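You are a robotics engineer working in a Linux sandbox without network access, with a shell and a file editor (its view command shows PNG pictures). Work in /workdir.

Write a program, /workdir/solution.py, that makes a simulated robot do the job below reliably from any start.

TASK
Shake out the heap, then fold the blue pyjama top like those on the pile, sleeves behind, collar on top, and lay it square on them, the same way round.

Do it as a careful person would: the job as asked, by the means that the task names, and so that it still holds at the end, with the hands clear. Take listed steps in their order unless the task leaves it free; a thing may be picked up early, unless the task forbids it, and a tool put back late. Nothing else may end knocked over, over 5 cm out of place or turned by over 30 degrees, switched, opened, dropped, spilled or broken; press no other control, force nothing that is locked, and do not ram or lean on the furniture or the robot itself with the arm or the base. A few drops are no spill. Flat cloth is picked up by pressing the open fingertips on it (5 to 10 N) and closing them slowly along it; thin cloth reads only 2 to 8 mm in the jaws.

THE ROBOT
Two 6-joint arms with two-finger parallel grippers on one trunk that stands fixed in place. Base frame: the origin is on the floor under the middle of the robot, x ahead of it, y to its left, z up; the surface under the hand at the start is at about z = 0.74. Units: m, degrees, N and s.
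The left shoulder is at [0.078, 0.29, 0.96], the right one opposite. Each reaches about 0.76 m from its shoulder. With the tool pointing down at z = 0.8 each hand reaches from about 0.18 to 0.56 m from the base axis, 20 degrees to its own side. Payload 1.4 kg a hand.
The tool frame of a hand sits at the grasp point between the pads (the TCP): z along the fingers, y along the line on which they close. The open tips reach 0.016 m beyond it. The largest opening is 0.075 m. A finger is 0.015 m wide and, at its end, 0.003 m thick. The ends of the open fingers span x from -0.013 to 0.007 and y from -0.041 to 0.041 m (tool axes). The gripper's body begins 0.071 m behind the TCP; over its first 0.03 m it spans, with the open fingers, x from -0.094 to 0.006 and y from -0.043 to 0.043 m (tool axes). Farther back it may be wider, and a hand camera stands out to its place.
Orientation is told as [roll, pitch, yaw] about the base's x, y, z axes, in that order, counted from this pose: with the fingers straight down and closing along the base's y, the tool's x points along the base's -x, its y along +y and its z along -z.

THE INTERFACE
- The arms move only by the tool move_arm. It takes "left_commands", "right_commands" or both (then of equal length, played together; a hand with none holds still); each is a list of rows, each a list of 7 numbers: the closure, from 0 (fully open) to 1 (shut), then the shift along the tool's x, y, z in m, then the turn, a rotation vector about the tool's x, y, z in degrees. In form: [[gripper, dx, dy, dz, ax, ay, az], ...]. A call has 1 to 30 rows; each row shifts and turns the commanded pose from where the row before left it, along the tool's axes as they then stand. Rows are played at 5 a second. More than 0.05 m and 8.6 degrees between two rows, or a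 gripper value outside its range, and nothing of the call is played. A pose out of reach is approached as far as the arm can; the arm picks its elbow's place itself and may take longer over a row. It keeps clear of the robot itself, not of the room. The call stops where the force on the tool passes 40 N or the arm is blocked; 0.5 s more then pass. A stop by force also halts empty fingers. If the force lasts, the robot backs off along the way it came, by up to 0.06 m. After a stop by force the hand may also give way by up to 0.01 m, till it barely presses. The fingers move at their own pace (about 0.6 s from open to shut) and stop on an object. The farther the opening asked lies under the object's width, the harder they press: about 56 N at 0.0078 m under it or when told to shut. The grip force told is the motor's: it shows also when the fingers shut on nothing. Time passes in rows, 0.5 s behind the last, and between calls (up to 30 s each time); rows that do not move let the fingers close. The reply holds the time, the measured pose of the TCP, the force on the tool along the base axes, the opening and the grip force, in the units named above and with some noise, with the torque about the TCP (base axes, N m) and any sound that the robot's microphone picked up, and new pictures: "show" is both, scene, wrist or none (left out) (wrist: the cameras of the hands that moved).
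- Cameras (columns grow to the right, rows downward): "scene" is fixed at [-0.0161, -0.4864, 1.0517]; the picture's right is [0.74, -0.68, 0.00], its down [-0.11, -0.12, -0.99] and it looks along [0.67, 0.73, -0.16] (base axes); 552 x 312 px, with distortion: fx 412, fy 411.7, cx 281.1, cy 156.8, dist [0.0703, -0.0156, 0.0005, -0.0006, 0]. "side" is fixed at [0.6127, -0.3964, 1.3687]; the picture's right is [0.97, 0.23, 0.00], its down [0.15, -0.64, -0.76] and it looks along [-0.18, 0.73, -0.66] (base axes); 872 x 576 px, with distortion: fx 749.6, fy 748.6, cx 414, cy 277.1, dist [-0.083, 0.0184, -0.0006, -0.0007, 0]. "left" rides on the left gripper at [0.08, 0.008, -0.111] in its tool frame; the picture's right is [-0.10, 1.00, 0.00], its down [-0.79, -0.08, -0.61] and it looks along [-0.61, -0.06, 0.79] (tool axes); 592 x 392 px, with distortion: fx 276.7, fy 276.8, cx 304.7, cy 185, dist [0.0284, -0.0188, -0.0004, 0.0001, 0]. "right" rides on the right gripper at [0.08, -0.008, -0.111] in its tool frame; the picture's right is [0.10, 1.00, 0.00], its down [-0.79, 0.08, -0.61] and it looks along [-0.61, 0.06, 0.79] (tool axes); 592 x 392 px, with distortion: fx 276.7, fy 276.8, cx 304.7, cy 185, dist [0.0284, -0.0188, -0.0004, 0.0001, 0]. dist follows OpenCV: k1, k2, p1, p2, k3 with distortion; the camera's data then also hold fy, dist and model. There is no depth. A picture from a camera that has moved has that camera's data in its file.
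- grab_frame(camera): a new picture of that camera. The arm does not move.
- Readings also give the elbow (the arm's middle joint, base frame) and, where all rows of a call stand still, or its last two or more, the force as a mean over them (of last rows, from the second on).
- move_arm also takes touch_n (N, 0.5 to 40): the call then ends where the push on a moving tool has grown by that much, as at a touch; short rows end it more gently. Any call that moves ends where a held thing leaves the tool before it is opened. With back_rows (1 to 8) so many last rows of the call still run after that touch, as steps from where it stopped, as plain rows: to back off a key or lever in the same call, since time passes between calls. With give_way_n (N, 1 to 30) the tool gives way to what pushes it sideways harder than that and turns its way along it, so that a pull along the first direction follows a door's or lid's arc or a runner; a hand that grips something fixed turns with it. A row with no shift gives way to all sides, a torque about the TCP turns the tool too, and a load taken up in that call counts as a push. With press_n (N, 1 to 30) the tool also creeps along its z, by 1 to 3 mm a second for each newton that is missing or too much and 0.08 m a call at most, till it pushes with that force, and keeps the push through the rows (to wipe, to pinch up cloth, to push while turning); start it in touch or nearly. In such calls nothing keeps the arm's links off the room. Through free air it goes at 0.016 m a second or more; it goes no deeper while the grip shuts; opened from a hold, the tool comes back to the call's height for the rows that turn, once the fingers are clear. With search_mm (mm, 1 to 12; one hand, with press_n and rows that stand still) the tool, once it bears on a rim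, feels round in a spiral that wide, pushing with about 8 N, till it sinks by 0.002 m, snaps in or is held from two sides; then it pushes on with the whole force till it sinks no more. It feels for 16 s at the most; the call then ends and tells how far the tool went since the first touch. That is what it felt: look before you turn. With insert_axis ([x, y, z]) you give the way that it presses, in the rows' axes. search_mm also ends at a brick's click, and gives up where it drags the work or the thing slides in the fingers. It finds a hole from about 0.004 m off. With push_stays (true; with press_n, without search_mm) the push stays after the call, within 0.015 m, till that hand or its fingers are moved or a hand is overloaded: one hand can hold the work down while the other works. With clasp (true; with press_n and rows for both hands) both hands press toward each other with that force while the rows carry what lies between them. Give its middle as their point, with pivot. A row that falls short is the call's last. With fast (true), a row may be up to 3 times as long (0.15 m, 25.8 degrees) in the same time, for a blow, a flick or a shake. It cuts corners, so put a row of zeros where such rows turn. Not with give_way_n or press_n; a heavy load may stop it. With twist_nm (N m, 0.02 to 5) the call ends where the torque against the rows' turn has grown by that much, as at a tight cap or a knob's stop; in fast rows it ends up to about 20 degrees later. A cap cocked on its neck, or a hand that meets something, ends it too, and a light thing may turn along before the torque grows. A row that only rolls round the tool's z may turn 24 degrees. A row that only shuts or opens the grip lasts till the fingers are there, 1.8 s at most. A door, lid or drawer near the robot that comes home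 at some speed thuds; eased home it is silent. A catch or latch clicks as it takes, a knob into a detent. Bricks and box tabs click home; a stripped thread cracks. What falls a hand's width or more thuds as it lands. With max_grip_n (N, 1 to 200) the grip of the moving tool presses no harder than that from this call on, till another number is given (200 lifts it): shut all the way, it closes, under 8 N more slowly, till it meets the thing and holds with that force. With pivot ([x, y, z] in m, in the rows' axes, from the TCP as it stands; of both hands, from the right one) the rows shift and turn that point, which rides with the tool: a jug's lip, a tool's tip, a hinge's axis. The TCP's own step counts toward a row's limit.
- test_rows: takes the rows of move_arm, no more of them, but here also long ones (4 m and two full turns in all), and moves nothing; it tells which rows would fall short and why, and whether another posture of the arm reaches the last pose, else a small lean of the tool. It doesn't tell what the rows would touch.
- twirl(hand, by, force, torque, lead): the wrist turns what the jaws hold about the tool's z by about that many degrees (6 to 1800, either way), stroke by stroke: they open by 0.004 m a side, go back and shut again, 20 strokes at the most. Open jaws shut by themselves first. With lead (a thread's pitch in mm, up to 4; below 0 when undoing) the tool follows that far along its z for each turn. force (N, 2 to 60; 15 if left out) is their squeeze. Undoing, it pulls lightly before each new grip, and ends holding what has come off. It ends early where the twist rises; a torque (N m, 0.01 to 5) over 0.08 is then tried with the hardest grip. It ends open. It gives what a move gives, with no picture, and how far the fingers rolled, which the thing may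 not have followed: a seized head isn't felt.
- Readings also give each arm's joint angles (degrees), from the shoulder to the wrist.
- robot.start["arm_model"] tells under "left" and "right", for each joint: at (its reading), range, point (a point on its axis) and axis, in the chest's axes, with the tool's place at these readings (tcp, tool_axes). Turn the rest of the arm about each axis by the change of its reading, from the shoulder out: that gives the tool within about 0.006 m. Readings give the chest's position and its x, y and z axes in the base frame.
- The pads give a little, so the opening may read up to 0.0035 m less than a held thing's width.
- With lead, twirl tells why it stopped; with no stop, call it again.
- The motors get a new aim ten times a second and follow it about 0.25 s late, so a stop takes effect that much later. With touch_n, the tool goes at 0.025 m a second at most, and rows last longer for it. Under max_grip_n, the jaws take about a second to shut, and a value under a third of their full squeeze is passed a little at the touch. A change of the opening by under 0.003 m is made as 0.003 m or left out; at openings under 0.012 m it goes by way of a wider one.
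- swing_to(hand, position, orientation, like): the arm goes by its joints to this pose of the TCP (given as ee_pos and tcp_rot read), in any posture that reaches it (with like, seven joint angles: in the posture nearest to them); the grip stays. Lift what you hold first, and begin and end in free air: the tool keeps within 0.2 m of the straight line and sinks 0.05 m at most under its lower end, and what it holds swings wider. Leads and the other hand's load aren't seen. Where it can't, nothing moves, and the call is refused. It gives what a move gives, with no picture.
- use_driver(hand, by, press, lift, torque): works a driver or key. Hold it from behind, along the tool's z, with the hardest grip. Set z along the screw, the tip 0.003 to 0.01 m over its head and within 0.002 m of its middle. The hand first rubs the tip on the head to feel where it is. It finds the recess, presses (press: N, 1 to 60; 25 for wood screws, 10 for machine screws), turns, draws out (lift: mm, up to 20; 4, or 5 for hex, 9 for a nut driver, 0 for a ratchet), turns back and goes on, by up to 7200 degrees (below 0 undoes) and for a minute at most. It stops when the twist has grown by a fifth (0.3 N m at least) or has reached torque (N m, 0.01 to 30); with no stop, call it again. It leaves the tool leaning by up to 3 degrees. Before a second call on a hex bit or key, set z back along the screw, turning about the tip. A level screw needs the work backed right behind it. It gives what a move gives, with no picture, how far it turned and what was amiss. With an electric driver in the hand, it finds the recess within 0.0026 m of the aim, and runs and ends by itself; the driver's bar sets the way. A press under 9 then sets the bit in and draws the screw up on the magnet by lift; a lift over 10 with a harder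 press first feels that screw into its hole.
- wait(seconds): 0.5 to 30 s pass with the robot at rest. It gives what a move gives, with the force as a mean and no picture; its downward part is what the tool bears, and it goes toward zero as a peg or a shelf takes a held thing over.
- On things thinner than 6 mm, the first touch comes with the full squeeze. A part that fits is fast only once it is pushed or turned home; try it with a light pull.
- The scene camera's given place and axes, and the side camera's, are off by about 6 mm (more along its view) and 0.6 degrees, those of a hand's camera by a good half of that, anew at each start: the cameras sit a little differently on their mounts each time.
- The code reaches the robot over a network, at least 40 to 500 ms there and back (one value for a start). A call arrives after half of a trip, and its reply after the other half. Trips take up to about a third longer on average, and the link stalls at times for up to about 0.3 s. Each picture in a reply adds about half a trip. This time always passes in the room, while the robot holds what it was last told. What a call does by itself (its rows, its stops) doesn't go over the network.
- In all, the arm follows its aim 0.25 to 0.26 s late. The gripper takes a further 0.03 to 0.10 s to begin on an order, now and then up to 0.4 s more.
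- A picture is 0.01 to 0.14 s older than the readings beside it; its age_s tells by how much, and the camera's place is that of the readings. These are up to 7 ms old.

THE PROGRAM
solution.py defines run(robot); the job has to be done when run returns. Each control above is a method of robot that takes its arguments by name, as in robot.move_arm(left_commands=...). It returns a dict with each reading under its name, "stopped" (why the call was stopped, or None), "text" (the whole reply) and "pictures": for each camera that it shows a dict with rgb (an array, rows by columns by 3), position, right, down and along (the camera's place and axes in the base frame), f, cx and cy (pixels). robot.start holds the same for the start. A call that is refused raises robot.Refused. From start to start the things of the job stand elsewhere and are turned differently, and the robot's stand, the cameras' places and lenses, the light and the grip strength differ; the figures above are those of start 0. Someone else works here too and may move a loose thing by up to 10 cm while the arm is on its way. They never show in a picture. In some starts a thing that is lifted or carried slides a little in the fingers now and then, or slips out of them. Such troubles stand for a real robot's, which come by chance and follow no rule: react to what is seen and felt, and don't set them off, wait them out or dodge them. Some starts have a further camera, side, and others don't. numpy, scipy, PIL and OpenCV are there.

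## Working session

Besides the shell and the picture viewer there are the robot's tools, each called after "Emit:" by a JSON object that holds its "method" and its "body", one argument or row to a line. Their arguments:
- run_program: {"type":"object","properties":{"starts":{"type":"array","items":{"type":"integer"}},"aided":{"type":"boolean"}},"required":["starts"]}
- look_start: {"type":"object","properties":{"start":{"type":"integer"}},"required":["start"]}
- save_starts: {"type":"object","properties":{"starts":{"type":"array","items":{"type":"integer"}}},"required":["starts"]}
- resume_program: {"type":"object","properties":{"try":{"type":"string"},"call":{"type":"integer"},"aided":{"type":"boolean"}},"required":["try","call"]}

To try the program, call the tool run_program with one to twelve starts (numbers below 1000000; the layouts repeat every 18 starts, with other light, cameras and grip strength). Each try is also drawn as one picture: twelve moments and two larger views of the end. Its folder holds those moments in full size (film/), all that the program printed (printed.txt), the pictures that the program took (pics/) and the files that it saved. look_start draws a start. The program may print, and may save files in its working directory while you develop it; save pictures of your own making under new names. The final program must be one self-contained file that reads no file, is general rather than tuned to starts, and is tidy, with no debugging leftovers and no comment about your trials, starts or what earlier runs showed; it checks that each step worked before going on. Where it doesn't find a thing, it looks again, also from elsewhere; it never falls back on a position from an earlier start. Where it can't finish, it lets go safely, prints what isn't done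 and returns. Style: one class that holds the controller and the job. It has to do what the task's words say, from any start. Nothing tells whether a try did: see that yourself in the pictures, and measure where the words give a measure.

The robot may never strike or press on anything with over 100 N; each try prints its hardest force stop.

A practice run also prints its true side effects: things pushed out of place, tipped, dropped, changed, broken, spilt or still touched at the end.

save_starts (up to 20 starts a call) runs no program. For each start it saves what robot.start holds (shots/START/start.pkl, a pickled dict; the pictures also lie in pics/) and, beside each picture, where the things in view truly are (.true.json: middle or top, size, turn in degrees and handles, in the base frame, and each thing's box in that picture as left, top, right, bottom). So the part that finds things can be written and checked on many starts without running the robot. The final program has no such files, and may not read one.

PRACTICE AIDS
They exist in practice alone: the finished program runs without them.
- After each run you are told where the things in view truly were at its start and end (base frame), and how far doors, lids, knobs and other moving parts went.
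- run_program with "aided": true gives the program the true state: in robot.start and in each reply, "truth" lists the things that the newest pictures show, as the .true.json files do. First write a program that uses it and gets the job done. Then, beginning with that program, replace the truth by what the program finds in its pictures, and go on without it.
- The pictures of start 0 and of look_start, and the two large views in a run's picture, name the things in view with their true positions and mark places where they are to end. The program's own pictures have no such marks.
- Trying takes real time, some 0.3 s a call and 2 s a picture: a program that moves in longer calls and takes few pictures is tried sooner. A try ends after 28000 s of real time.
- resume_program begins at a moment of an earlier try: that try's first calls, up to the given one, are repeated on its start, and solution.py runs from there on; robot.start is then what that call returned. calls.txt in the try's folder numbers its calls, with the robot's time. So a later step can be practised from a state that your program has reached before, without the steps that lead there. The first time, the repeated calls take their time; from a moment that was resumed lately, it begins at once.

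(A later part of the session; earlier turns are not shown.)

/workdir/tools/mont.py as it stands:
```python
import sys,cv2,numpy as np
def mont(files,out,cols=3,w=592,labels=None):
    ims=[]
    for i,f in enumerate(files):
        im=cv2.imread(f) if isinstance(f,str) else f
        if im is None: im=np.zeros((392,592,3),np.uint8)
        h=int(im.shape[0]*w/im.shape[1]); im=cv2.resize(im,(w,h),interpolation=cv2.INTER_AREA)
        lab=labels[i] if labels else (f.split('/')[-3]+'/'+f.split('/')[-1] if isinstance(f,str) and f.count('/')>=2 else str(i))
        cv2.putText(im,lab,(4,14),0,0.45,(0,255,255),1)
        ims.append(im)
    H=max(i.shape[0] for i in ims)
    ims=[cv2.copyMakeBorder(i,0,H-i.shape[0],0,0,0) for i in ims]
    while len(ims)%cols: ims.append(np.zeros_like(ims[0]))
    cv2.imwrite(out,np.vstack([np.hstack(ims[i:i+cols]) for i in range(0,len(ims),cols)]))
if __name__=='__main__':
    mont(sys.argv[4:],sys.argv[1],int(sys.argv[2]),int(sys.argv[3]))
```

```bash
cd /workdir && cat src/a_head.py src/b_ctrl.py
```

```text
"""Fold the blue pyjama top and lay it on the pile of folded tops.

The top stays face up throughout. For each fold the hands pinch the two ends of the fold line,
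lift until the cloth beyond the line hangs free, and lay it down so that this part ends underneath.
The first lift takes the whole top into the air, where it is shaken out; the last one ends on the pile.

A pose is [x, y, z, yaw, tilt, lean] of the fingertips. Tilt turns the tool about the line on which
the fingers close, so both tips stay level; lean turns it sideways.
"""
import cv2
import numpy as np
from scipy.optimize import least_squares
from scipy.spatial import cKDTree
from scipy.spatial.transform import Rotation

HANDS = ('left', 'right')
TABLE = 0.74
TIP = 0.015                       # from the TCP to the fingertips
DOWN = np.diag([-1.0, 1.0, -1.0])  # tool axes with the fingers straight down
UP = np.array([0, 0, 1.0, 0, 0, 0])

# The arm: base of each shoulder, link lengths, and the stand that carries both.
SHOULDER = {'left': np.array([0.06, 0.3, 0.96]), 'right': np.array([0.06, -0.3, 0.96])}
UPPER_ARM, FOREARM, WRIST, ELBOW_BEND = 0.264, 0.2522, 0.074, np.radians(13.76)
STAND_MIDDLE, STAND_HALF = np.array([0.04, 0, 0.83]), np.array([0.12, 0.41, 0.03])

# Balls that cover the gripper and its camera (x, y, z from the fingertips, radius), then the arm.
GRIPPER_BALLS = np.array(
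    [[x, y, z, 0.008] for x in (-0.09, -0.044, 0.002) for y in (-0.042, 0.042) for z in (-0.089, -0.115)]
    + [[-0.044, 0, -0.14, 0.037], [-0.044, 0, -0.185, 0.045], [0.08, 0, -0.126, 0.02],
       [0.04, 0, -0.14, 0.012], [-0.005, 0, -0.05, 0.02]])
RADII = np.r_[GRIPPER_BALLS[:, 3], [0.05] * 2, [0.045] * 7]

# The cut of the tops: u runs from the hem to the collar, v from the middle to the left.
HALF_CUT = np.array([(0, 0.166), (0.263, 0.166), (0.247, 0.207), (0.340, 0.263), (0.399, 0.163),
                     (0.438, 0.066), (0.450, 0.055), (0.439, 0.037), (0.434, 0)])
CUT = np.vstack([HALF_CUT, HALF_CUT[-2::-1] * [1, -1]])
LENGTH, HALF_SPAN = HALF_CUT.max(axis=0)
HALF_WIDTH = 0.089                # of a folded top
CREASE = 0.217                    # where it is folded across, so that the hem stays hidden
SIDE_GRIPS = {'left': 0.392, 'right': 0.025}   # where along a side fold each hand pinches
PINCH_OPENING = 0.06
PLEAT = 0.02                      # how far a pinched fold reaches up between the fingers


# ---------------------------------------------------------------- geometry

def unit(degrees):
    return np.array([np.cos(np.radians(degrees)), np.sin(np.radians(degrees))])


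def heading_of(vector):
    return np.degrees(np.arctan2(vector[1], vector[0]))


def wrapped(degrees):
    return (degrees + 180) % 360 - 180


def dot(a, b):
    return (a * b).sum(-1)


def axes_of(poses):
    """Tool axes (as columns) of one pose or of many."""
    euler = np.asarray(poses, float)[..., [3, 5, 4]] * [1, 1, -1]
    turns = Rotation.from_euler('ZXY', euler.reshape(-1, 3), degrees=True).as_matrix()
    return (turns @ DOWN).reshape(euler.shape[:-1] + (3, 3))


def pose_of(point, axes):
    yaw, lean, tilt = Rotation.from_matrix(axes @ DOWN).as_euler('ZXY', degrees=True)
    return np.r_[point, yaw, -tilt, lean]


def posture(hand, poses):
    """For each pose: the room left to the joints' limits (degrees), and the middles of the arm's balls."""
    tip, axes = poses[..., :3], axes_of(poses)
    x, z, base = axes[..., 0], axes[..., 2], SHOULDER[hand]
    knuckle = tip - (0.1663 + TIP) * z - 0.044 * x
    azimuth = np.arctan2(knuckle[..., 1] - base[1], knuckle[..., 0] - base[0])
    out = np.stack([np.cos(azimuth), np.sin(azimuth), 0 * azimuth], -1)
    side = np.cross([0, 0, 1.0], out)
    link = z - dot(z, side)[..., None] * side
    link /= np.linalg.norm(link, axis=-1, keepdims=True) + 1e-12
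    wrist, shoulder = knuckle - WRIST * link, base + 0.02 * out
    ahead, above = dot(wrist - shoulder, out), (wrist - shoulder)[..., 2]
    span = np.hypot(ahead, above)
    bend = np.arccos(np.clip((span ** 2 - UPPER_ARM ** 2 - FOREARM ** 2) / (2 * UPPER_ARM * FOREARM), -1, 1))
    rise = np.arctan2(ahead, above) - np.arctan2(FOREARM * np.sin(bend), UPPER_ARM + FOREARM * np.cos(bend))
    pitch = np.arctan2(dot(link, out), link[..., 2]) - rise - bend - ELBOW_BEND
    swing = np.arcsin(np.clip(dot(z, side), -1, 1))
    across = np.cross(side, link)
    roll = np.arctan2(dot(np.cross(across, x), z), dot(across, x))
    joints = np.degrees(np.stack([rise, bend + ELBOW_BEND, pitch, swing, roll], -1))
    slack = np.concatenate([700 * (UPPER_ARM + FOREARM - span)[..., None],
                            [118, 175, 88, 88, 118] - abs(wrapped(joints))], -1)
    elbow = shoulder + UPPER_ARM * (out * np.sin(rise)[..., None] + np.cos(rise)[..., None] * [0, 0, 1])
    arm = ([wrist, (wrist + knuckle) / 2] + [elbow + t * (wrist - elbow) for t in (0, 0.25, 0.5, 0.75)]
           + [shoulder + t * (elbow - shoulder) for t in (0.3, 0.55, 0.8)])
    gripper = tip[..., None, :] + np.einsum('...ij,kj->...ki', axes, GRIPPER_BALLS[:, :3])
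    return slack, np.concatenate([gripper, np.stack(arm, -2)], -2)


def box_distance(points, half):
    beyond = abs(points) - half
    return np.linalg.norm(np.maximum(beyond, 0), axis=-1) + np.minimum(beyond.max(-1), 0)


def ball_gaps(one, other):
    apart = np.linalg.norm(one[..., :, None, :] - other[..., None, :, :], axis=-1)
    return (apart - RADII[:, None] - RADII).min(-1)


# ---------------------------------------------------------------- the outline of a top

def outline(**values):
    """A top on a plane: the middle of its hem, its heading, and the lines at which it is folded under."""
    return {'x': 0.0, 'y': 0.0, 'z': TABLE + 0.003, 'heading': 0.0, 'scale': 1.0, 'crease': -1.0,
            'left': 1.0, 'left_slant': 0.0, 'right': 1.0, 'right_slant': 0.0, **values}


def point_on(top, u, v):
    ahead, left = unit(top['heading']), unit(top['heading'] + 90)
    return np.array([top['x'], top['y']]) + top['scale'] * (np.multiply.outer(u, ahead) + np.multiply.outer(v, left))


def middle_of(top):
    return point_on(top, (LENGTH + max(top['crease'], 0)) / 2, 0)


def cloth_coordinates(top, points):
    offset = (points[..., :2] - [top['x'], top['y']]) / top['scale']
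    return offset @ unit(top['heading']), offset @ unit(top['heading'] + 90)


def fold_line(top, side, u):
    """How far from the middle the fold on that side lies."""
    return top[side] + top[side + '_slant'] * (u / LENGTH - 0.5)


def outside_by(top, points):
    """Distance of points from the outline, negative inside."""
    u, v = cloth_coordinates(top, points)
    edges = np.roll(CUT, -1, axis=0) - CUT
    du, dv = u[..., None] - CUT[:, 0], v[..., None] - CUT[:, 1]
    along = np.clip((du * edges[:, 0] + dv * edges[:, 1]) / dot(edges, edges), 0, 1)
    distance = np.hypot(du - along * edges[:, 0], dv - along * edges[:, 1]).min(-1)
    crossings = ((dv < 0) != (dv < edges[:, 1])) & (du < edges[:, 0] * dv / (edges[:, 1] + 1e-12))
    distance = np.where(crossings.sum(-1) % 2, -distance, distance)
    return np.max([distance, v - fold_line(top, 'left', u), -v - fold_line(top, 'right', u), top['crease'] - u], 0)


def rim_of(top):
    """Points all round the outline."""
    steps = np.linspace(0, 1, 12, endpoint=False)[:, None, None]
    u, v = (CUT + steps * (np.roll(CUT, -1, axis=0) - CUT)).reshape(-1, 2).T
    u = np.maximum(u, top['crease'])
    return point_on(top, u, np.clip(v, -fold_line(top, 'right', u), fold_line(top, 'left', u)))


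# ---------------------------------------------------------------- pictures

def find_colour(rgb, colour):
    """The pixels of that colour, the pixels where something may hide it, and the points of its visible edge."""
    red, green, blue = np.moveaxis(cv2.GaussianBlur(rgb.astype(np.float32), (0, 0), 0.8), 2, 0)
    total = red + green + blue + 12
    blueness, greenness = (blue - red) / total, (green - (red + blue) / 2) / total
    plain = (blueness > -0.14) & (blueness < 0.06) & (abs(greenness) < 0.05)
    light = np.percentile(total[plain], 85) if plain.any() else 0
    tint, least = (blueness, 0.08) if colour == 'blue' else (np.where(blueness > -0.12, greenness, 0), 0.06)
    kernel = np.ones((5, 5), np.uint8)
    core = cv2.erode((tint > least).astype(np.uint8), kernel)
    dark = cv2.morphologyEx((plain & (total < 0.5 * light)).astype(np.uint8), cv2.MORPH_OPEN, kernel)
    printed = ((blueness < -0.14) & (greenness > 0.03)).astype(np.uint8)
    hidden = cv2.dilate(dark | cv2.erode(printed, kernel[:3, :3]), kernel, iterations=2) > 0
    hidden[:3], hidden[-3:], hidden[:, :3], hidden[:, -3:] = True, True, True, True
    mask = np.zeros_like(core)
    if core.sum() < 100:
        return mask > 0, hidden, np.zeros((0, 2))
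    ground = plain & (total > 0.6 * light)
    level = 0.45 * np.median(tint[core > 0]) + 0.55 * (np.median(tint[ground]) if ground.any() else 0)
    found = (tint > level).astype(np.uint8) & cv2.dilate(core, kernel, iterations=3)
    contours = cv2.findContours(found, cv2.RETR_EXTERNAL, cv2.CHAIN_APPROX_NONE)[0]
    contours = [c for c in contours if len(c) > 40]
    cv2.drawContours(mask, contours, -1, 1, cv2.FILLED)
    edge = np.vstack([c[:, 0] for c in contours] + [np.zeros((0, 2), int)])
    return mask > 0, hidden, edge[~hidden[edge[:, 1], edge[:, 0]]].astype(float)


def lens_of(picture):
    matrix = [[picture['f'], 0, picture['cx']], [0, picture.get('fy', picture['f']), picture['cy']], [0, 0, 1]]
    return np.array(matrix, float), np.array(picture.get('dist', np.zeros(5)), float)


class Folder:
    """Moves the arms, finds the things with the hand cameras, and does the job."""

    def __init__(self, robot):
        self.robot = robot
        self.reading = robot.start
        self.offset = {hand: np.zeros(6) for hand in HANDS}   # true tool from read tool: turn, shift
        self.aim = {hand: self.measured(hand) for hand in HANDS}
        self.closure = {hand: float(np.clip(1 - self.opening(hand) / 0.075, 0, 1)) for hand in HANDS}
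        self.holding = set()
        self.wall, self.left_wall, self.right_wall = 0.8, 0.39, -0.7
        self.pile = None

    # ------------------------------------------------------------ moving

    def read_tool(self, hand):
        axes = Rotation.from_euler('xyz', self.reading[hand + '_tcp_rot'], degrees=True).as_matrix() @ DOWN
        return self.reading[hand + '_ee_pos'] + TIP * axes[:, 2], axes

    def measured(self, hand):
        tip, axes = self.read_tool(hand)
        turn, shift = Rotation.from_rotvec(self.offset[hand][:3]).as_matrix(), self.offset[hand][3:]
        return pose_of(tip + axes @ shift, axes @ turn)

    def opening(self, hand):
        return self.reading[hand + '_grip_width']

    def rows(self, hand, poses, closures):
        """The rows of move_arm that lead from the present aim through the poses."""
        poses = np.vstack([self.aim[hand], poses])
        axes = axes_of(poses) @ Rotation.from_rotvec(-self.offset[hand][:3]).as_matrix()
        tcp = poses[:, :3] - axes @ (self.offset[hand][3:] + [0, 0, TIP])
        shifts = np.einsum('nji,nj->ni', axes[:-1], np.diff(tcp, axis=0))
        turns = Rotation.from_matrix(axes[:-1].transpose(0, 2, 1) @ axes[1:]).as_rotvec(degrees=True)
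        return np.c_[np.clip(closures, 0, 1), shifts, turns].tolist()

    def spaced(self, ways, step, turn):
        """Poses from the present aims through the ways' poses, in step for both hands."""
        keys = np.array([np.vstack([self.aim[hand], way]) for hand, way in ways.items()])
        tracks = []
        for start, end in zip(keys.transpose(1, 0, 2), keys.transpose(1, 0, 2)[1:]):
            size = max(np.linalg.norm((end - start)[:, :3], axis=1).max() / step,
                       abs(end - start)[:, 3:].sum(1).max() / turn)
            tracks.extend(np.linspace(start, end, max(int(np.ceil(size)), 1) + 1)[1:])
        return dict(zip(ways, np.array(tracks).transpose(1, 0, 2)))

    def move(self, ways, closure=None, step=0.044, rest=0, **options):
        """Go straight through the poses. Tells whether the hands got to the end."""
        tracks = self.spaced(ways, step, 8.5)
        count = len(next(iter(tracks.values())))
        closures = {}
        for hand, track in tracks.items():
            last = self.closure[hand] if closure is None or hand in self.holding else closure
            closures[hand] = np.r_[np.linspace(self.closure[hand], last, count + 1)[1:], [last] * rest]
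            tracks[hand] = np.vstack([track] + [track[-1]] * rest)
        for first in range(0, count + rest, 30):
            part = slice(first, first + 30)
            commands = {hand + '_commands': self.rows(hand, track[part], closures[hand][part])
                        for hand, track in tracks.items()}
            self.reading = self.robot.move_arm(**commands, **options)
            cut_short = self.reading.get('stopped') or any('reach' in key for key in self.reading)
            for hand, track in tracks.items():
                self.aim[hand], self.closure[hand] = track[part][-1].copy(), closures[hand][part][-1]
                if cut_short:
                    self.aim[hand] = self.measured(hand)
                elif 'press_n' in options:
                    self.aim[hand][:3] = self.measured(hand)[:3] - [0, 0, 0.003]
            if cut_short:
                return False
        return True

    def stay(self, hands, rows, closure=None, **options):
        """Rows that keep the aim, while the fingers move or the tool presses."""
        return self.move({hand: [self.aim[hand]] * rows for hand in hands}, closure, **options)

    def strain(self, tracks):
        """For each pose, how far it goes beyond the arms' reach, into the room or toward the other arm."""
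        balls, terms = {}, []
        for hand in HANDS:
            slack, balls[hand] = posture(hand, tracks.get(hand, self.aim[hand]))
            if hand not in tracks:
                continue
            points = balls[hand]
            free = [box_distance(points - STAND_MIDDLE, STAND_HALF), points[..., 2] - TABLE, self.wall - points[..., 0],
                    self.left_wall - points[..., 1], points[..., 1] - self.right_wall]
            if self.pile is not None:
                u, v = cloth_coordinates(self.pile, points)
                local = np.stack([u - (LENGTH + self.pile['crease']) / 2, v, points[..., 2] - TABLE], -1)
                free.append(box_distance(local, [0.118, 0.098, self.pile['z'] + 0.01 - TABLE]))
            free = np.stack([(distance - RADII).min(-1) for distance in free], -1)
            terms += [4 * np.maximum(4 - slack, 0), 2000 * np.maximum(0.014 - free, 0)]
        terms.append(800 * np.maximum(0.04 - ball_gaps(balls['left'], balls['right']), 0))
        return np.concatenate(terms, -1)

    def eased(self, tracks, firmness, before=None):
        """The tracks with their angles changed as little and as smoothly as the arms' limits allow."""
        hands = list(tracks)
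        wanted = np.hstack([tracks[hand][:, 3:] for hand in hands])
        count, width = wanted.shape
        steps = np.eye(count) - np.eye(count, k=-1)
        smooth = np.kron(np.vstack([0.3 * steps, (steps @ steps)[1:]]), np.eye(width))
        start = np.tile(np.hstack([(before or self.aim)[hand][3:] for hand in hands]), count)
        weights = np.hstack([np.broadcast_to(firmness, (count, 3))] * len(hands)).ravel()
        stiffness = smooth.T @ smooth + np.diag(weights ** 2)
        pull = smooth.T @ smooth @ start + weights ** 2 * wanted.ravel()

        def turned(angles):
            parts = np.hsplit(angles.reshape(count, width), len(hands))
            return {hand: np.c_[tracks[hand][:, :3], part] for hand, part in zip(hands, parts)}

        def cost(angles):
            return (self.strain(turned(angles)) ** 2).sum() + angles @ stiffness @ angles - 2 * pull @ angles

        angles, damping = wanted.ravel().copy(), 0.01
        for _ in range(60):
            strain, now = self.strain(turned(angles)), cost(angles)
            slopes = np.stack([self.strain(turned(angles + np.tile(nudge, count))) - strain
                               for nudge in 0.05 * np.eye(width)], -1) / 0.05
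            matrix = stiffness.copy()
            for row, slope in enumerate(slopes):
                block = slice(row * width, (row + 1) * width)
                matrix[block, block] += slope.T @ slope
            gradient = np.einsum('nkw,nk->nw', slopes, strain).ravel() + stiffness @ angles - pull
            for _ in range(8):
                trial = angles - np.clip(np.linalg.solve(matrix + damping * np.eye(len(angles)), gradient), -6, 6)
                gain = now - cost(trial)
                if gain > 0:
                    angles, damping = trial, damping / 4
                    break
                damping = 5 * damping + 0.01
            if gain < 0.05:
                break
        return turned(angles)

    def follow(self, ways, closure=None, step=0.03, rest=0, exact=False, firmness=(0.3, 0.1, 0.1)):
        """Go through the poses with angles that suit the arms; with exact, the last angles are kept."""
        for _ in range(3):
            tracks = self.spaced(ways, step, 8.0)
            weights = np.tile(firmness, (len(next(iter(tracks.values()))), 1))
            if exact:
                weights[-1] = 100
            done = self.move(self.eased(tracks, weights), closure, rest=rest)
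            if done or any(self.opening(hand) < 0.001 for hand in self.holding):
                return done
            missed = sum(np.linalg.norm(track[:, :3] - self.aim[hand][:3], axis=1) for hand, track in tracks.items())
            ways = {hand: track[min(missed.argmin() + 2, len(track) - 1):] for hand, track in tracks.items()}
        return False

    # ------------------------------------------------------------ seeing

    def view(self, hand, picture):
        """A picture with its camera's place and axes in the frame of the tool as it is read."""
        tip, axes = self.read_tool(hand)
        return {'hand': hand, 'rgb': picture['rgb'], 'lens': lens_of(picture), 'tip': tip, 'axes': axes,
                'place': axes.T @ (picture['position'] - tip),
                'frame': axes.T @ np.array([picture['right'], picture['down'], picture['along']], float).T}

    def snap(self, hands=HANDS):
        views = []
        for hand in hands:
            picture = self.robot.grab_frame(camera=hand)['pictures'][hand]
            views.append(self.view(hand, picture))
        return views

    @staticmethod
    def camera_of(view, offset):
        turn = Rotation.from_rotvec(offset[:3]).as_matrix()
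        return view['tip'] + view['axes'] @ (offset[3:] + turn @ view['place']), view['axes'] @ turn @ view['frame']

    def on_plane(self, view, offset, directions, z):
        place, frame = self.camera_of(view, offset)
        sight = directions @ frame.T
        return place[:2] + sight[:, :2] * (z - place[2]) / np.minimum(sight[:, 2:], -0.05)

    def survey(self, views, colour, z, cell=0.005):
        """A map of the plane at height z: 1 where the colour is seen, -1 where it is not, 0 where hidden."""
        grid = np.stack(np.meshgrid(np.arange(-0.2, 1.1, cell), np.arange(-1.0, 0.8, cell), indexing='ij'), -1)
        votes = np.zeros(grid.shape[:2], np.float32)
        for view in views:
            mask, hidden, _ = find_colour(view['rgb'], colour)
            place, frame = self.camera_of(view, self.offset[view['hand']])
            local = (np.dstack([grid, np.full(votes.shape, z)]) - place) @ frame
            near = np.hypot(local[..., 0], local[..., 1]) < 1.4 * local[..., 2]
            pixels = np.full(grid.shape, -1, np.float32)
            pixels[near] = cv2.projectPoints(local[near], np.zeros(3), np.zeros(3), *view['lens'])[0][:, 0]
            seen = np.where(mask, 1, np.where(hidden, 0, -0.7)).astype(np.float32)
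            votes += cv2.remap(seen, pixels, None, cv2.INTER_NEAREST)
        return grid, np.sign(votes)

    def search(self, views, colour, top, headings, cell=0.005):
        """The outline at the places and headings where it covers the colour best, the best first."""
        grid, votes = self.survey(views, colour, top['z'], cell)
        middle_u = (LENGTH + max(top['crease'], 0)) / 2
        half = int((LENGTH - middle_u + 0.09) / cell)
        patch = (np.stack(np.mgrid[-half:half + 1, -half:half + 1], -1)) * cell
        found = []
        for heading in headings:
            x, y = -middle_u * unit(heading)
            inside = outside_by({**top, 'x': x, 'y': y, 'heading': heading}, patch) < 0
            scores = cv2.matchTemplate(votes, inside.astype(np.float32), cv2.TM_CCORR)
            row, column = np.unravel_index(scores.argmax(), scores.shape)
            x, y = grid[row + half, column + half] + [x, y]
            found.append((scores[row, column], {**top, 'x': x, 'y': y, 'heading': float(heading)}))
        return [shape for _, shape in sorted(found, key=lambda pair: -pair[0])]

    def locate(self, views, colour, top, spread, turn, calibrate=False):
        """The best fit of the outline anywhere on the table, turned by up to turn degrees."""
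        guesses = []
        for guess in self.search(views, colour, top, top['heading'] + np.arange(-turn, turn + 1, 10)):
            if all(abs(wrapped(guess['heading'] - other['heading'])) > 25 for other in guesses):
                guesses.append(guess)
        fits = [self.fit(views, colour, guess, spread, calibrate) for guess in guesses[:6]]
        return max(fits, key=lambda shape: shape['seen'] + shape['agrees'])

    def fit(self, views, colour, top, spread, calibrate=False, around=None):
        """Fit the outline to the colour's edges. Spread names the values to fit and how far each may be off.

        With calibrate, the offsets of the true tools from the read ones are fitted too; with around, only
        edges near that point count. The result tells how much of the outline was seen, how much of the
        edge agrees, and how far any of it sticks out.
        """
        rays = []
        for view in views:
            edge = find_colour(view['rgb'], colour)[2]
            if len(edge) < 30:
                continue
            directions = np.c_[cv2.undistortPoints(edge[:, None], *view['lens'])[:, 0], np.ones(len(edge))]
            if around is not None:
                spots = self.on_plane(view, self.offset[view['hand']], directions, top['z'])
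                directions = directions[np.linalg.norm(spots - around, axis=1) < 0.16]
            if len(directions) >= 30:
                rays.append((view, directions[::1 + len(directions) // 300]))
        if not rays:
            return {**top, 'seen': 0.0, 'agrees': 0.0, 'sticks_out': 0.0}
        spread = {'x': 0.05, 'y': 0.05, 'heading': 10.0, **spread}
        tools = np.tile(np.r_[[np.radians(3)] * 3, [0.003] * 3], 2 * calibrate)
        sigmas = np.r_[list(spread.values()), tools, [np.radians(0.35)] * 3 * len(rays)]

        def unpack(guess):
            values, offsets, wobbles = np.split(guess * sigmas, [len(spread), len(spread) + len(tools)])
            shape = {**top, **{name: top[name] + value for name, value in zip(spread, values)}}
            offsets = dict(zip(HANDS, offsets.reshape(2, 6))) if calibrate else self.offset
            edges = [self.on_plane(view, offsets[view['hand']] + np.r_[wobble, 0, 0, 0], directions, shape['z'])
                     for (view, directions), wobble in zip(rays, wobbles.reshape(-1, 3))]
            return shape, offsets, np.vstack(edges)

        def misfit(guess, tolerance):
            shape, _, edges = unpack(guess)
            distance = outside_by(shape, edges)
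            return np.r_[300 * distance / np.sqrt(1 + (distance / tolerance) ** 2), guess]

        guess = np.zeros(len(sigmas))
        for tolerance in (0.04, 0.012, 0.004):
            guess = least_squares(misfit, guess, args=(tolerance,), max_nfev=15, ftol=1e-4).x
        shape, offsets, edges = unpack(guess)
        distance = outside_by(shape, edges)
        shape['seen'] = np.mean(cKDTree(edges).query(rim_of(shape))[0] < 0.012)
        shape['agrees'] = np.mean(abs(distance) < 0.008)
        shape['sticks_out'] = np.percentile(distance, 98)
        if calibrate:
            shape['offsets'] = offsets
        return shape
```

```bash
cd /workdir && cat src/c_job.py src/z_debug.py dev/f1.py; cat mk.sh tools/vm.sh tools/dry.py
```

```text
    def look_over(self, near, y, yaw=0.0):
        """Both cameras look over the table from the line x = near on, at either side of y."""
        y = np.clip(y, -0.15, 0.12)
        self.follow({hand: [max(near + 0.03, 0.22), y + side * 0.17, 0.99, yaw, -5, 0] for hand, side in zip(HANDS, (1, -1))},
                    closure=1, step=0.044, rest=2)
        return self.snap()

    def find_top(self, expected, spread, views=()):
        """Look for the blue top on the table, from further places too until its outline is clear."""
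        views = list(views)
        for shift, yaw in ((0, 0), (0.08, -25), (-0.08, 25)):
            near = np.clip(rim_of(expected)[:, 0].min(), 0.17, 0.36)
            views += self.look_over(near, middle_of(expected)[1] + shift, yaw)
            top = self.locate(views, 'blue', expected, spread, 30)
            if top['seen'] > 0.7 and top['agrees'] > 0.8:
                break
        return top

    def find_pile(self):
        """Look for the top of the pile, from further places too until its outline is clear."""
        pile = self.pile or outline(z=TABLE + 0.035, crease=0.233, left=HALF_WIDTH, right=HALF_WIDTH, x=0.08, y=-0.36)
        views = []
        for shift, yaw in ((0, 0), (0.08, -25), (-0.04, 15)):
            x, y = middle_of(pile)
            self.follow({'left': [0.3, -0.02, 1.05, -60, 20, 0], 'right': [x - 0.08, y + shift, 1.03, yaw, 0, 0]},
                        closure=1, step=0.044, rest=2)
            views += self.snap()
            found = self.locate(views, 'green', pile, {'z': 0.008, 'scale': 0.01}, 60)
            if found['seen'] > 0.7 and found['agrees'] > 0.8:
                self.pile, self.right_wall = found, rim_of(found)[:, 1].min() - 0.08
                return found
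        raise RuntimeError('the pile was not found')

    def calibrate(self):
        """Find the top lying open, and with it how the true tools are turned against the read ones."""
        views = [self.view(hand, self.robot.start['pictures'][hand]) for hand in HANDS]
        top = self.locate(views, 'blue', outline(), {'scale': 0.003}, 180, calibrate=True)
        x, y = middle_of(top) if top['agrees'] > 0.7 else (0.45, 0.0)
        self.wall = x + LENGTH / 2
        for shift, yaw in ((0, 0), (0.08, -25), (-0.08, 25)):
            views += self.look_over(max(x - LENGTH / 2, 0.17), y + shift, yaw)
            views += self.look_over(x - 0.06, y + shift, yaw)
            top = self.locate(views, 'blue', outline(), {'scale': 0.003}, 180, calibrate=True)
            if top['seen'] > 0.8 and top['agrees'] > 0.85:
                self.offset = top.pop('offsets')
                self.aim = {hand: self.measured(hand) for hand in HANDS}
                self.wall = rim_of(top)[:, 0].max() + 0.008
                return top
            views = []
        raise RuntimeError('the blue top was not found lying open')

    # ------------------------------------------------------------ handling cloth

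    def pinch_poses(self, wanted):
        """The poses with level fingertips that are nearest to the wanted ones and within the arms' limits."""
        turns, tilts = (grid.ravel() for grid in np.meshgrid(np.arange(-40, 41, 4), np.arange(-44, 47, 2)))
        poses = dict(wanted)
        for hand in list(wanted) * len(wanted):
            trials = np.c_[np.tile(wanted[hand][:3], (len(turns), 1)), wanted[hand][3] + turns, tilts, 0 * tilts]
            cost = 0.06 * turns ** 2 + 0.01 * (tilts - wanted[hand][4]) ** 2
            for height in (0, 0.04):
                tracks = {**{other: np.tile(pose, (len(turns), 1)) for other, pose in poses.items()}, hand: trials}
                cost = cost + (self.strain({name: track + height * UP for name, track in tracks.items()}) ** 2).sum(-1)
            poses[hand] = trials[cost.argmin()]
        return poses

    def pinch(self, top, places, yaw):
        """Pinch the cloth at the places {hand: (u, v, tilt)} of the outline. Returns the poses of the pinches."""
        spots = self.pinch_poses({hand: np.r_[point_on(top, u, v), top['z'] - 0.003, yaw, tilt, 0]
                                  for hand, (u, v, tilt) in places.items()})
        self.follow({hand: spot + 0.06 * UP for hand, spot in spots.items()}, 1 - PINCH_OPENING / 0.075, 0.04, 2, exact=True)
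        for view in self.snap(places):
            hand = view['hand']
            near = self.fit([view], 'blue', top, {'x': 0.005, 'y': 0.005, 'heading': 0.5}, around=spots[hand][:2])
            if near['agrees'] > 0.7:
                spots[hand][:2] = point_on(near, *places[hand][:2])
        self.move({hand: spot + 0.018 * UP for hand, spot in spots.items()}, step=0.02, rest=2)
        for hand in spots:
            self.aim[hand] = self.measured(hand)
        self.move({hand: spot + np.r_[-0.005 * axes_of(spot)[:2, 2], 0.008, 0, 0, 0] for hand, spot in spots.items()}, rest=1)
        self.stay(spots, 6, press_n=7)
        self.stay(spots, 5, closure=1, rest=1, press_n=7)
        self.holding |= {hand for hand in spots if self.opening(hand) > 0.001}
        if not self.holding >= set(spots):
            raise RuntimeError('a pinch did not take')
        return spots

    def carry(self, keys, span, angles, step=0.025, rest=0):
        """Carry the fold between the hands through keys of [x, y, z, heading] of its middle."""
        ways = {}
        for hand, side in zip(HANDS, (1, -1)):
            ways[hand] = [[*(key[:2] + side * span / 2 * unit(key[3])), key[2], key[3] + angles[hand][0], *angles[hand][1:]]
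                          for key in np.array(keys, float)]
        self.follow(ways, step=step, rest=rest)
        if any(self.opening(hand) < 0.001 for hand in HANDS):
            raise RuntimeError('the top slipped from a hand')

    def held_fold(self, spots):
        left, right = spots['left'][:3], spots['right'][:3]
        return np.r_[(left + right) / 2, heading_of(left - right)], np.linalg.norm((left - right)[:2])

    def trim(self):
        """Take the arms' sag out of the aims that follow."""
        for hand in HANDS:
            self.aim[hand][:3] = self.measured(hand)[:3]

    def release(self, outward):
        """Open, and draw the fingers off outward so that the pleats fall flat."""
        self.holding.clear()
        self.stay(HANDS, 1, closure=0.45, rest=2)
        self.follow({hand: [self.aim[hand] + np.r_[0.03 * outward, height, 0, 0, 0] for height in (0.03, 0.11)]
                     for hand in HANDS}, step=0.02)

    # ------------------------------------------------------------ the job

    def shake_and_fold_left_side(self, top):
        """Lift the top by its left fold line, shake it, and lay it across with that side underneath."""
        line = point_on(top, SIDE_GRIPS['right'], HALF_WIDTH)
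        self.follow({'left': [0.42, min(line[1] + 0.22, 0.33), 1.0, 0, 10, 0], 'right': [0.3, line[1] - 0.12, 0.95, 0, 0, 0]}, step=0.044)
        spots = self.pinch(top, {'right': (SIDE_GRIPS['right'], HALF_WIDTH, 0)}, top['heading'])
        self.follow({'right': np.r_[spots['right'][:2] + 0.008 * unit(top['heading']), TABLE + 0.045, spots['right'][3:5], 30]}, exact=True)
        spots.update(self.pinch(top, {'left': (SIDE_GRIPS['left'], HALF_WIDTH, 20)}, top['heading']))
        (x, y, _, heading), span = self.held_fold(spots)
        across = max(0.04, rim_of(self.pile)[:, 1].max() + 0.25)
        far = min(self.wall - 0.025, 0.65)
        angles = {'left': (0, 15, 0), 'right': (0, 0, 0)}
        self.carry([[x, y, TABLE + 0.06, heading], [0.45, y, 0.97, 45], [0.46, across, 1.11, 90]], span, angles)
        hang = dict(self.aim)
        self.move({hand: [hang[hand] + [side * 0.02, 0, -side * 0.008, 0, 0, 0] for side in (1, -1) * 3] + [hang[hand]]
                   for hand in HANDS}, step=0.046, rest=6)
        angles = {'left': (0, 12, -20), 'right': (0, 0, -20)}
        self.carry([[far, across, 1.11, 90]], span, angles, rest=2)
        self.trim()
        edge = far - 0.37
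        self.carry([[far, across, 1.085, 90], [edge + 0.15, across, 0.865, 90], [edge + 0.045, across, 0.768, 90],
                    [edge + PLEAT, across, 0.76, 90]], span, angles, 0.02)
        self.release(np.array([-1.0, 0]))
        expected = outline(x=edge + HALF_WIDTH, y=across - sum(SIDE_GRIPS.values()) / 2, heading=90, left=HALF_WIDTH, z=TABLE + 0.004)
        return self.find_top(expected, {'scale': 0.005, 'left': 0.02, 'left_slant': 0.02})

    def fold_right_side(self, top):
        """Lift the right fold line until the sleeve hangs free, and lay it back with the sleeve underneath."""
        places = {hand: (u, -(0.5 * HALF_WIDTH + 0.5 * (2 * HALF_WIDTH - fold_line(top, 'left', u))), 0) for hand, u in SIDE_GRIPS.items()}
        fold, span = self.held_fold(self.pinch(top, places, top['heading']))
        inward = unit(fold[3] + 90)
        key = lambda way, height: fold + np.r_[way * inward, height, 0]
        self.carry([key(0.01, 0.05), key(0.06, 0.125), key(0.16, 0.17)], span, {'left': (0, 12, 0), 'right': (0, 0, 0)}, 0.02, 2)
        self.trim()
        self.carry([key(0.16, 0.155), key(0.033, 0.028), key(0.012, 0.02)], span, {'left': (0, 12, 20), 'right': (0, 0, 20)}, 0.015)
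        self.release(-inward)
        expected = {**top, 'right': HALF_WIDTH, 'z': TABLE + 0.006}
        return self.find_top(expected, {'scale': 0.005, 'left': 0.01, 'left_slant': 0.01, 'right': 0.02, 'right_slant': 0.02, 'heading': 3.0})

    def lay_on_pile(self, top):
        """Lift the strip by its crease and lay it on the pile with the hem half underneath."""
        places = {'left': (CREASE, fold_line(top, 'left', CREASE) - 0.018, 40), 'right': (CREASE, 0.018 - fold_line(top, 'right', CREASE), 0)}
        y = point_on(top, CREASE, 0)[1]
        self.follow({'left': [0.33, y + 0.24, 0.97, 0, 0, 0], 'right': [0.38, y - 0.12, 0.95, 0, 0, 0]}, step=0.044)
        spots = self.pinch(top, {'right': places['right']}, top['heading'] - 90)
        self.follow({'right': np.r_[spots['right'][:2], TABLE + 0.02, spots['right'][3], -20, 50]}, exact=True)
        spots.update(self.pinch(top, {'left': places['left']}, top['heading'] - 90))
        (x, y, _, _), span = self.held_fold(spots)
        heading = top['heading'] + 90
        self.carry([[x, y, TABLE + 0.03, heading], [x, y, 1.0, heading]], span, {'left': (-180, 10, 0), 'right': (-180, 0, 50)}, 0.02)
        pile, height = self.pile, self.pile['z'] + 0.007
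        key = lambda way, above: [*(middle_of(pile) + way * unit(pile['heading'])), height + above, pile['heading'] + 90]
        angles = {'left': (-180, 30, 30), 'right': (-180, 0, 30)}
        self.carry([[0.4, -0.14, 1.03, (heading + pile['heading'] + 90) / 2 - 15], key(0.105, 0.245)], span, angles, rest=4)
        self.trim()
        self.carry([key(0.105, 0.205), key(-0.02, 0.08)], span, angles, 0.015)
        self.trim()
        self.carry([key(-0.075, 0.028), key(-0.115 + PLEAT, 0.02)], span, angles, 0.015)
        self.release(-unit(pile['heading']))

    def do_job(self):
        top = self.calibrate()
        self.find_pile()
        top = self.find_top(top, {'scale': 0.003})
        top = self.shake_and_fold_left_side(top)
        top = self.fold_right_side(top)
        self.find_pile()
        if np.linalg.norm(point_on(self.pile, LENGTH, HALF_WIDTH) - SHOULDER['left'][:2]) > 0.795:
            raise RuntimeError('the pile is out of reach')
        self.lay_on_pile(top)
        x, y = middle_of(self.pile)
        self.follow({'left': [0.3, -0.02, 1.05, -60, 20, 0], 'right': [x - 0.08, y, 1.03, 0, 0, 0]}, closure=1, step=0.044, rest=2)
        self.snap()


def run(robot):
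    try:
        Folder(robot).do_job()
    except RuntimeError as problem:
        print('Not done:', problem)


# ================= DEV ONLY =================
import pickle, time, sys
np.set_printoptions(precision=3, suppress=True, linewidth=200)
def brief(t):
    return ' '.join(f"{k}={t[k]:.3f}" for k in t if k != 'offsets' and t[k] not in (1.0, -1.0, 0.0))
class Dev(Folder):
    def __init__(s, robot):
        super().__init__(robot); s.log = []; s.n = 0; s.truth = robot.start.get('truth'); s.dry = type(robot).__name__ == 'Fake'; s.film = False
    def who(s):
        f = sys._getframe(2); out = []
        while f and len(out) < 4:
            if f.f_code.co_name not in ('move', 'follow', 'stay', 'run', 'do_job', 'main', '<module>', 'pinch_') and f.f_code.co_filename == __file__: out.append(f.f_code.co_name)
            f = f.f_back
        return out
    def shot(s, tag, cams=('side',)):
        if s.dry: return
        for c in cams:
            try: r = s.robot.grab_frame(camera=c)
            except s.robot.Refused: continue
            if r.get('truth'): s.truth = r['truth']
            if c in r['pictures']: cv2.imwrite(f'v_{s.n:03d}_{tag}_{c}.jpg', r['pictures'][c]['rgb'][:, :, ::-1])
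    def thing(s, n):
        return next((t for t in s.truth or [] if n in t['name']), None)
    def move(s, ways, closure=None, step=0.044, rest=0, **o):
        tr = s.spaced(ways, step, 8.5); st = s.strain(tr); who = s.who(); s.n += 1
        ok = super().move(ways, closure, step, rest, **o)
        out = f"#{s.n} {s.reading['time_s']:.0f}s {who[0][:8] if who else ''} n{len(st)}"
        if st.max() > 14: out += f" STRAIN {st.max():.0f}@{np.unravel_index(st.argmax(), st.shape)}".replace('np.int64', '')
        for h in ways:
            m = s.measured(h); out += f" |{h[0]} {m[:3]} {m[3:].round()} e{((m - s.aim[h])[:3] * 1000).round()} F{s.reading[h + '_wrist_force'][2]:.0f} w{s.opening(h) * 1000:.1f}"
            if 'press_n' in o: out += f" T{axes_of(m)[:, 0] @ s.reading[h + '_wrist_torque']:.2f} lean{m[5]:.1f}"
        if not ok: out += f" STOP {s.reading.get('stopped')} {[(k, s.reading[k]) for k in s.reading if 'reach' in k]}"
        print(out)
        if who and (who[0] in ('carry', 'release', 'push', 'shake_and_fold_left_side', 'lay_on_pile') or (who[0] == 'pinch' and closure == 1)): s.shot(who[0][:7], ('side', 'scene') if who[0] == 'carry' else ('side',))
        return ok
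    def snap(s, hands=HANDS):
        if s.dry: return [{'hand': h} for h in hands]
        V = super().snap(hands); s.log.append(('views', s.n, V, s.offset))
        for v in V: cv2.imwrite(f"v_{s.n:03d}_look_{v['hand']}.jpg", v['rgb'][:, :, ::-1])
        return V
    def fit(s, views, colour, top, spread, calibrate=False, around=None):
        if s.dry: return {**top, 'seen': 1, 'agrees': 1, 'sticks_out': 0}
        t = super().fit(views, colour, top, spread, calibrate, around)
        if around is not None:
            uv = cloth_coordinates(top, around); print(f"   near {views[0]['hand']} d{((point_on(t, *uv) - around) * 1000).round(1)} agrees {t['agrees']:.2f}")
        return t
    def locate(s, views, colour, top, spread, turn, calibrate=False):
        if s.dry: return s.robot.locate(s, colour, top, calibrate)
        t = super().locate(views, colour, top, spread, turn, calibrate); s.log.append(('locate', s.n, colour, t, top))
        print('  SEE', colour, brief(t), 'mid', middle_of(t), *([np.r_[np.degrees(v[:3]), v[3:] * 1000].round(1) for v in t['offsets'].values()] if calibrate and 'offsets' in t else []))
        if s.truth is not None:
            s.shot('see'); T = s.thing(colour)
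            if T: print('  TRUE', *(f'{k}={T[k]}' for k in ('centre', 'yaw', 'neck') if k in T), T.get('own_corners', '')[:2], 'neck seen', point_on(t, 0.434, 0))
        return t
def run(robot):
    b = Dev(robot); t = time.time(); out = sys.stdout
    if not b.dry: sys.stdout = open('log.txt', 'w', buffering=1)
    try: (main if 'main' in globals() else Dev.do_job)(b)
    except RuntimeError as problem: print('Not done:', problem, file=out)
    finally:
        sys.stdout = out
        b.shot('end', ('side', 'scene')); pickle.dump(b.log, open('log.pkl', 'wb')); print('real', round(time.time() - t))
def sfold(s, top, theta, delta):
    line = point_on(top, SIDE_GRIPS['right'], HALF_WIDTH)
    s.follow({'left': [0.42, min(line[1] + 0.22, 0.33), 1.0, 0, 10, 0], 'right': [0.3, line[1] - 0.12, 0.95, 0, 0, 0]}, step=0.044)
    spots = s.pinch(top, {'right': (SIDE_GRIPS['right'], HALF_WIDTH, 0)}, top['heading'])
    s.follow({'right': np.r_[spots['right'][:2] + 0.008 * unit(top['heading']), TABLE + 0.045, spots['right'][3:5], 30]}, exact=True)
    spots.update(s.pinch(top, {'left': (SIDE_GRIPS['left'], HALF_WIDTH, 20)}, top['heading']))
    (x, y, _, heading), span = s.held_fold(spots)
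    M = np.array([min(s.wall - 0.235, 0.42), max(0.03, rim_of(s.pile)[:, 1].max() + 0.26)]); n = unit(theta + 90)
    key = lambda way, height: [*(M + way * n), TABLE + height, theta]
    angles = {'left': (0, 20, 0), 'right': (0, 0, 0)}
    s.carry([[x, y, TABLE + 0.06, heading], [min(x, 0.43), y, 0.97, theta / 2], key(0.04, 0.37)], span, angles)
    hang = dict(s.aim)
    s.move({hand: [hang[hand] + [*(side * 0.02 * n), -0.008 + side * 0.008, 0, 0, 0] for side in (1, -1) * 3] + [hang[hand]] for hand in HANDS}, step=0.046, rest=6)
    s.carry([key(0.11, 0.36)], span, angles, rest=2); s.trim()
    s.carry([key(0.11, 0.338), key(-0.04, 0.205)], span, angles, 0.02); s.trim()
    s.carry([key(-0.089, 0.158 + delta)], span, angles, 0.015, rest=2)
    angles = {'left': (0, 15, -20), 'right': (0, 0, -20)}
    s.carry([key(0.046, 0.028), key(0.074, 0.02)], span, angles, 0.015)
    s.release(n)
    o = M - sum(SIDE_GRIPS.values()) / 2 * unit(theta)
    return s.find_top(outline(x=o[0], y=o[1], heading=theta, left=HALF_WIDTH, right=HALF_WIDTH, z=TABLE + 0.006), {'scale': 0.005, 'left': 0.02, 'left_slant': 0.02, 'right': 0.02, 'right_slant': 0.02, 'heading': 3.0})
def lay2(s, top):
    places = {'left': (CREASE, fold_line(top, 'left', CREASE) - 0.018, 42), 'right': (CREASE, 0.018 - fold_line(top, 'right', CREASE), -8)}
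    spots = s.pinch(top, places, top['heading'] - 90)
    (x, y, _, heading), span = s.held_fold(spots)
    s.carry([[x, y, TABLE + 0.03, heading], [x, y, 1.0, heading]], span, {'left': (-180, 42, 0), 'right': (-180, -5, 10)}, 0.02)
    pile, height = s.pile, s.pile['z'] + 0.007
    key = lambda way, above: [*(middle_of(pile) + way * unit(pile['heading'])), height + above, pile['heading'] + 90]
    angles = {'left': (-180, 42, 30), 'right': (-180, 0, 30)}
    s.carry([[0.42, -0.14, 1.03, (heading + pile['heading'] + 90) / 2], key(0.105, 0.24)], span, angles, rest=4); s.trim()
    s.carry([key(0.105, 0.205), key(-0.02, 0.08)], span, angles, 0.015); s.trim()
    s.carry([key(-0.075, 0.028), key(-0.115 + PLEAT, 0.02)], span, angles, 0.015)
    s.release(-unit(pile['heading']))
def main(s):
    top = s.calibrate(); s.find_pile(); top = s.find_top(top, {'scale': 0.003})
    f = list(s.robot.start['left_ee_pos']); old = f in OLD
    if old: top = s.fold_right_side(s.shake_and_fold_left_side(top))
    else: top = sfold(s, top, 58, 0)
    s.shot('strip', ('side', 'scene')); s.find_pile()
    if np.linalg.norm(point_on(s.pile, LENGTH, HALF_WIDTH) - SHOULDER['left'][:2]) > 0.795: raise RuntimeError('the pile is out of reach')
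    s.lay_on_pile(top) if old else lay2(s, top)
    x, y = middle_of(s.pile)
    s.follow({'left': [0.3, -0.02, 1.05, -60, 20, 0], 'right': [x - 0.08, y, 1.03, 0, 0, 0]}, closure=1, step=0.044, rest=2)
    V = s.snap()
    s.locate(V, 'blue', {**s.pile, 'z': s.pile['z'] + 0.018}, {'left': 0.02, 'right': 0.02, 'crease': 0.02}, 10)
OLD=[[0.3014, 0.1485, 1.0104], [0.3009, 0.1446, 0.992], [0.3079, 0.2497, 0.9777]]
#!/bin/bash
# mk.sh final | mk.sh dev [extra.py]
cd /workdir
if [ "$1" = final ]; then cat src/a_head.py src/b_ctrl.py src/c_job.py > solution.py
else shift; cat src/a_head.py src/b_ctrl.py src/c_job.py src/z_debug.py "$@" > solution.py; fi
python3 -m py_compile solution.py
#!/bin/bash
# vm.sh run regex cols w
cd /workdir; python3 - "$@" <<'P'
import sys,re,glob,os; sys.path.insert(0,'tools')
from mont import mont
fs=[f for r in sys.argv[1].split(',') for f in sorted(glob.glob(f'runs/{r}/v_*')) if re.search(sys.argv[2],os.path.basename(f))]
mont(fs,sys.argv[5] if len(sys.argv)>5 else 'tmp/a.png',int(sys.argv[3]),int(sys.argv[4]),[f.split('start')[1].replace('/v_',' ')[:-4] for f in fs])
P
import sys,pickle,json,glob,importlib.util,os,numpy as np
from scipy.spatial.transform import Rotation as Rot
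sp=importlib.util.spec_from_file_location('sol','/workdir/solution.py'); S=importlib.util.module_from_spec(sp); sp.loader.exec_module(S)
R0=np.diag([-1.,1,-1])
class Fake:
    class Refused(Exception): pass
    def __init__(s,n):
        s.start=pickle.load(open(f'/workdir/shots/{n}/start.pkl','rb')); th={}
        for f in glob.glob(f'/workdir/shots/{n if n else 18}/pics/*.true.json'):
            for t in json.load(open(f))['things']: th[t['name']]=t
        s.th=th; s.r=dict(s.start); s.dry=True
        s.p={h:(np.array(s.r[h+'_ee_pos']),Rot.from_euler('xyz',s.r[h+'_tcp_rot'],degrees=True).as_matrix()@R0) for h in S.HANDS}
        T=th['blue pyjama top']; s.walls=(T['centre'][0]+0.232,T['centre'][1]+0.46,T['centre'][1]-0.69); s.worst=[1,1,1]
    def locate(s,b,colour,top,cal):
        q=dict(seen=1,agrees=1,sticks_out=0)
        if cal:
            T=s.th['blue pyjama top']; oc=np.array(T['own_corners'])[:,:2]; o=(oc[0]+oc[1])/2
            return S.outline(x=o[0],y=o[1],heading=S.heading_of(T['neck'][:2]-o),offsets={h:np.zeros(6) for h in S.HANDS},**q)
        if colour=='green' and b.pile is None:
            G=s.th['folded green pyjama top']; a=G['yaw']+90; x,y=G['centre'][:2]-0.3415*S.unit(a); return {**top,'x':x,'y':y,'heading':a,**q}
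        return {**top,**q}
    def move_arm(s,**k):
        s.r=dict(s.r); s.r['pictures']={}
        for h in S.HANDS:
            rows=k.get(h+'_commands') or []; p,R=s.p[h]; assert len(rows)<=30
            for r in rows:
                m=3 if k.get('fast') else 1
                assert np.linalg.norm(r[1:4])<=0.05*m and np.linalg.norm(r[4:])<=8.6*m,r
                p=p+R@r[1:4]; R=R@Rot.from_rotvec(r[4:],degrees=True).as_matrix(); s.r[h+'_grip_width']=max(0.075*(1-r[0]),0.004)
                B=S.posture(h,S.pose_of(p+S.TIP*R[:,2],R))[1]; ok=B[:,0]>s.walls[0]-0.55
                c=[(s.walls[0]-B[:,0]-S.RADII).min(),(s.walls[1]-B[:,1]-S.RADII)[ok].min(),(B[:,1]-s.walls[2]-S.RADII)[ok].min()]; s.worst=np.minimum(s.worst,c)
            s.p[h]=(p,R); s.r[h+'_ee_pos']=p.tolist(); s.r[h+'_tcp_rot']=Rot.from_matrix(R@R0).as_euler('xyz',degrees=True).tolist()
        s.r['time_s']+=0.9+0.2*max(len(k.get(h+'_commands') or []) for h in S.HANDS); return s.r
    def wait(s,seconds): return s.r
os.chdir('/workdir/tmp')
for n in sys.argv[1:]:
    print('=====',n); f=Fake(int(n)); S.run(f); print('WALLS far/left/right',f.worst,'time %.0f'%f.r['time_s'])
```

```bash
cd /workdir && tools/vm.sh 010_start7,010_start13,010_start15,010_start25,010_start21,010_start24,010_start14,010_start17 'strip_side|end_side' 4 480
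```

```text
(no output)
```

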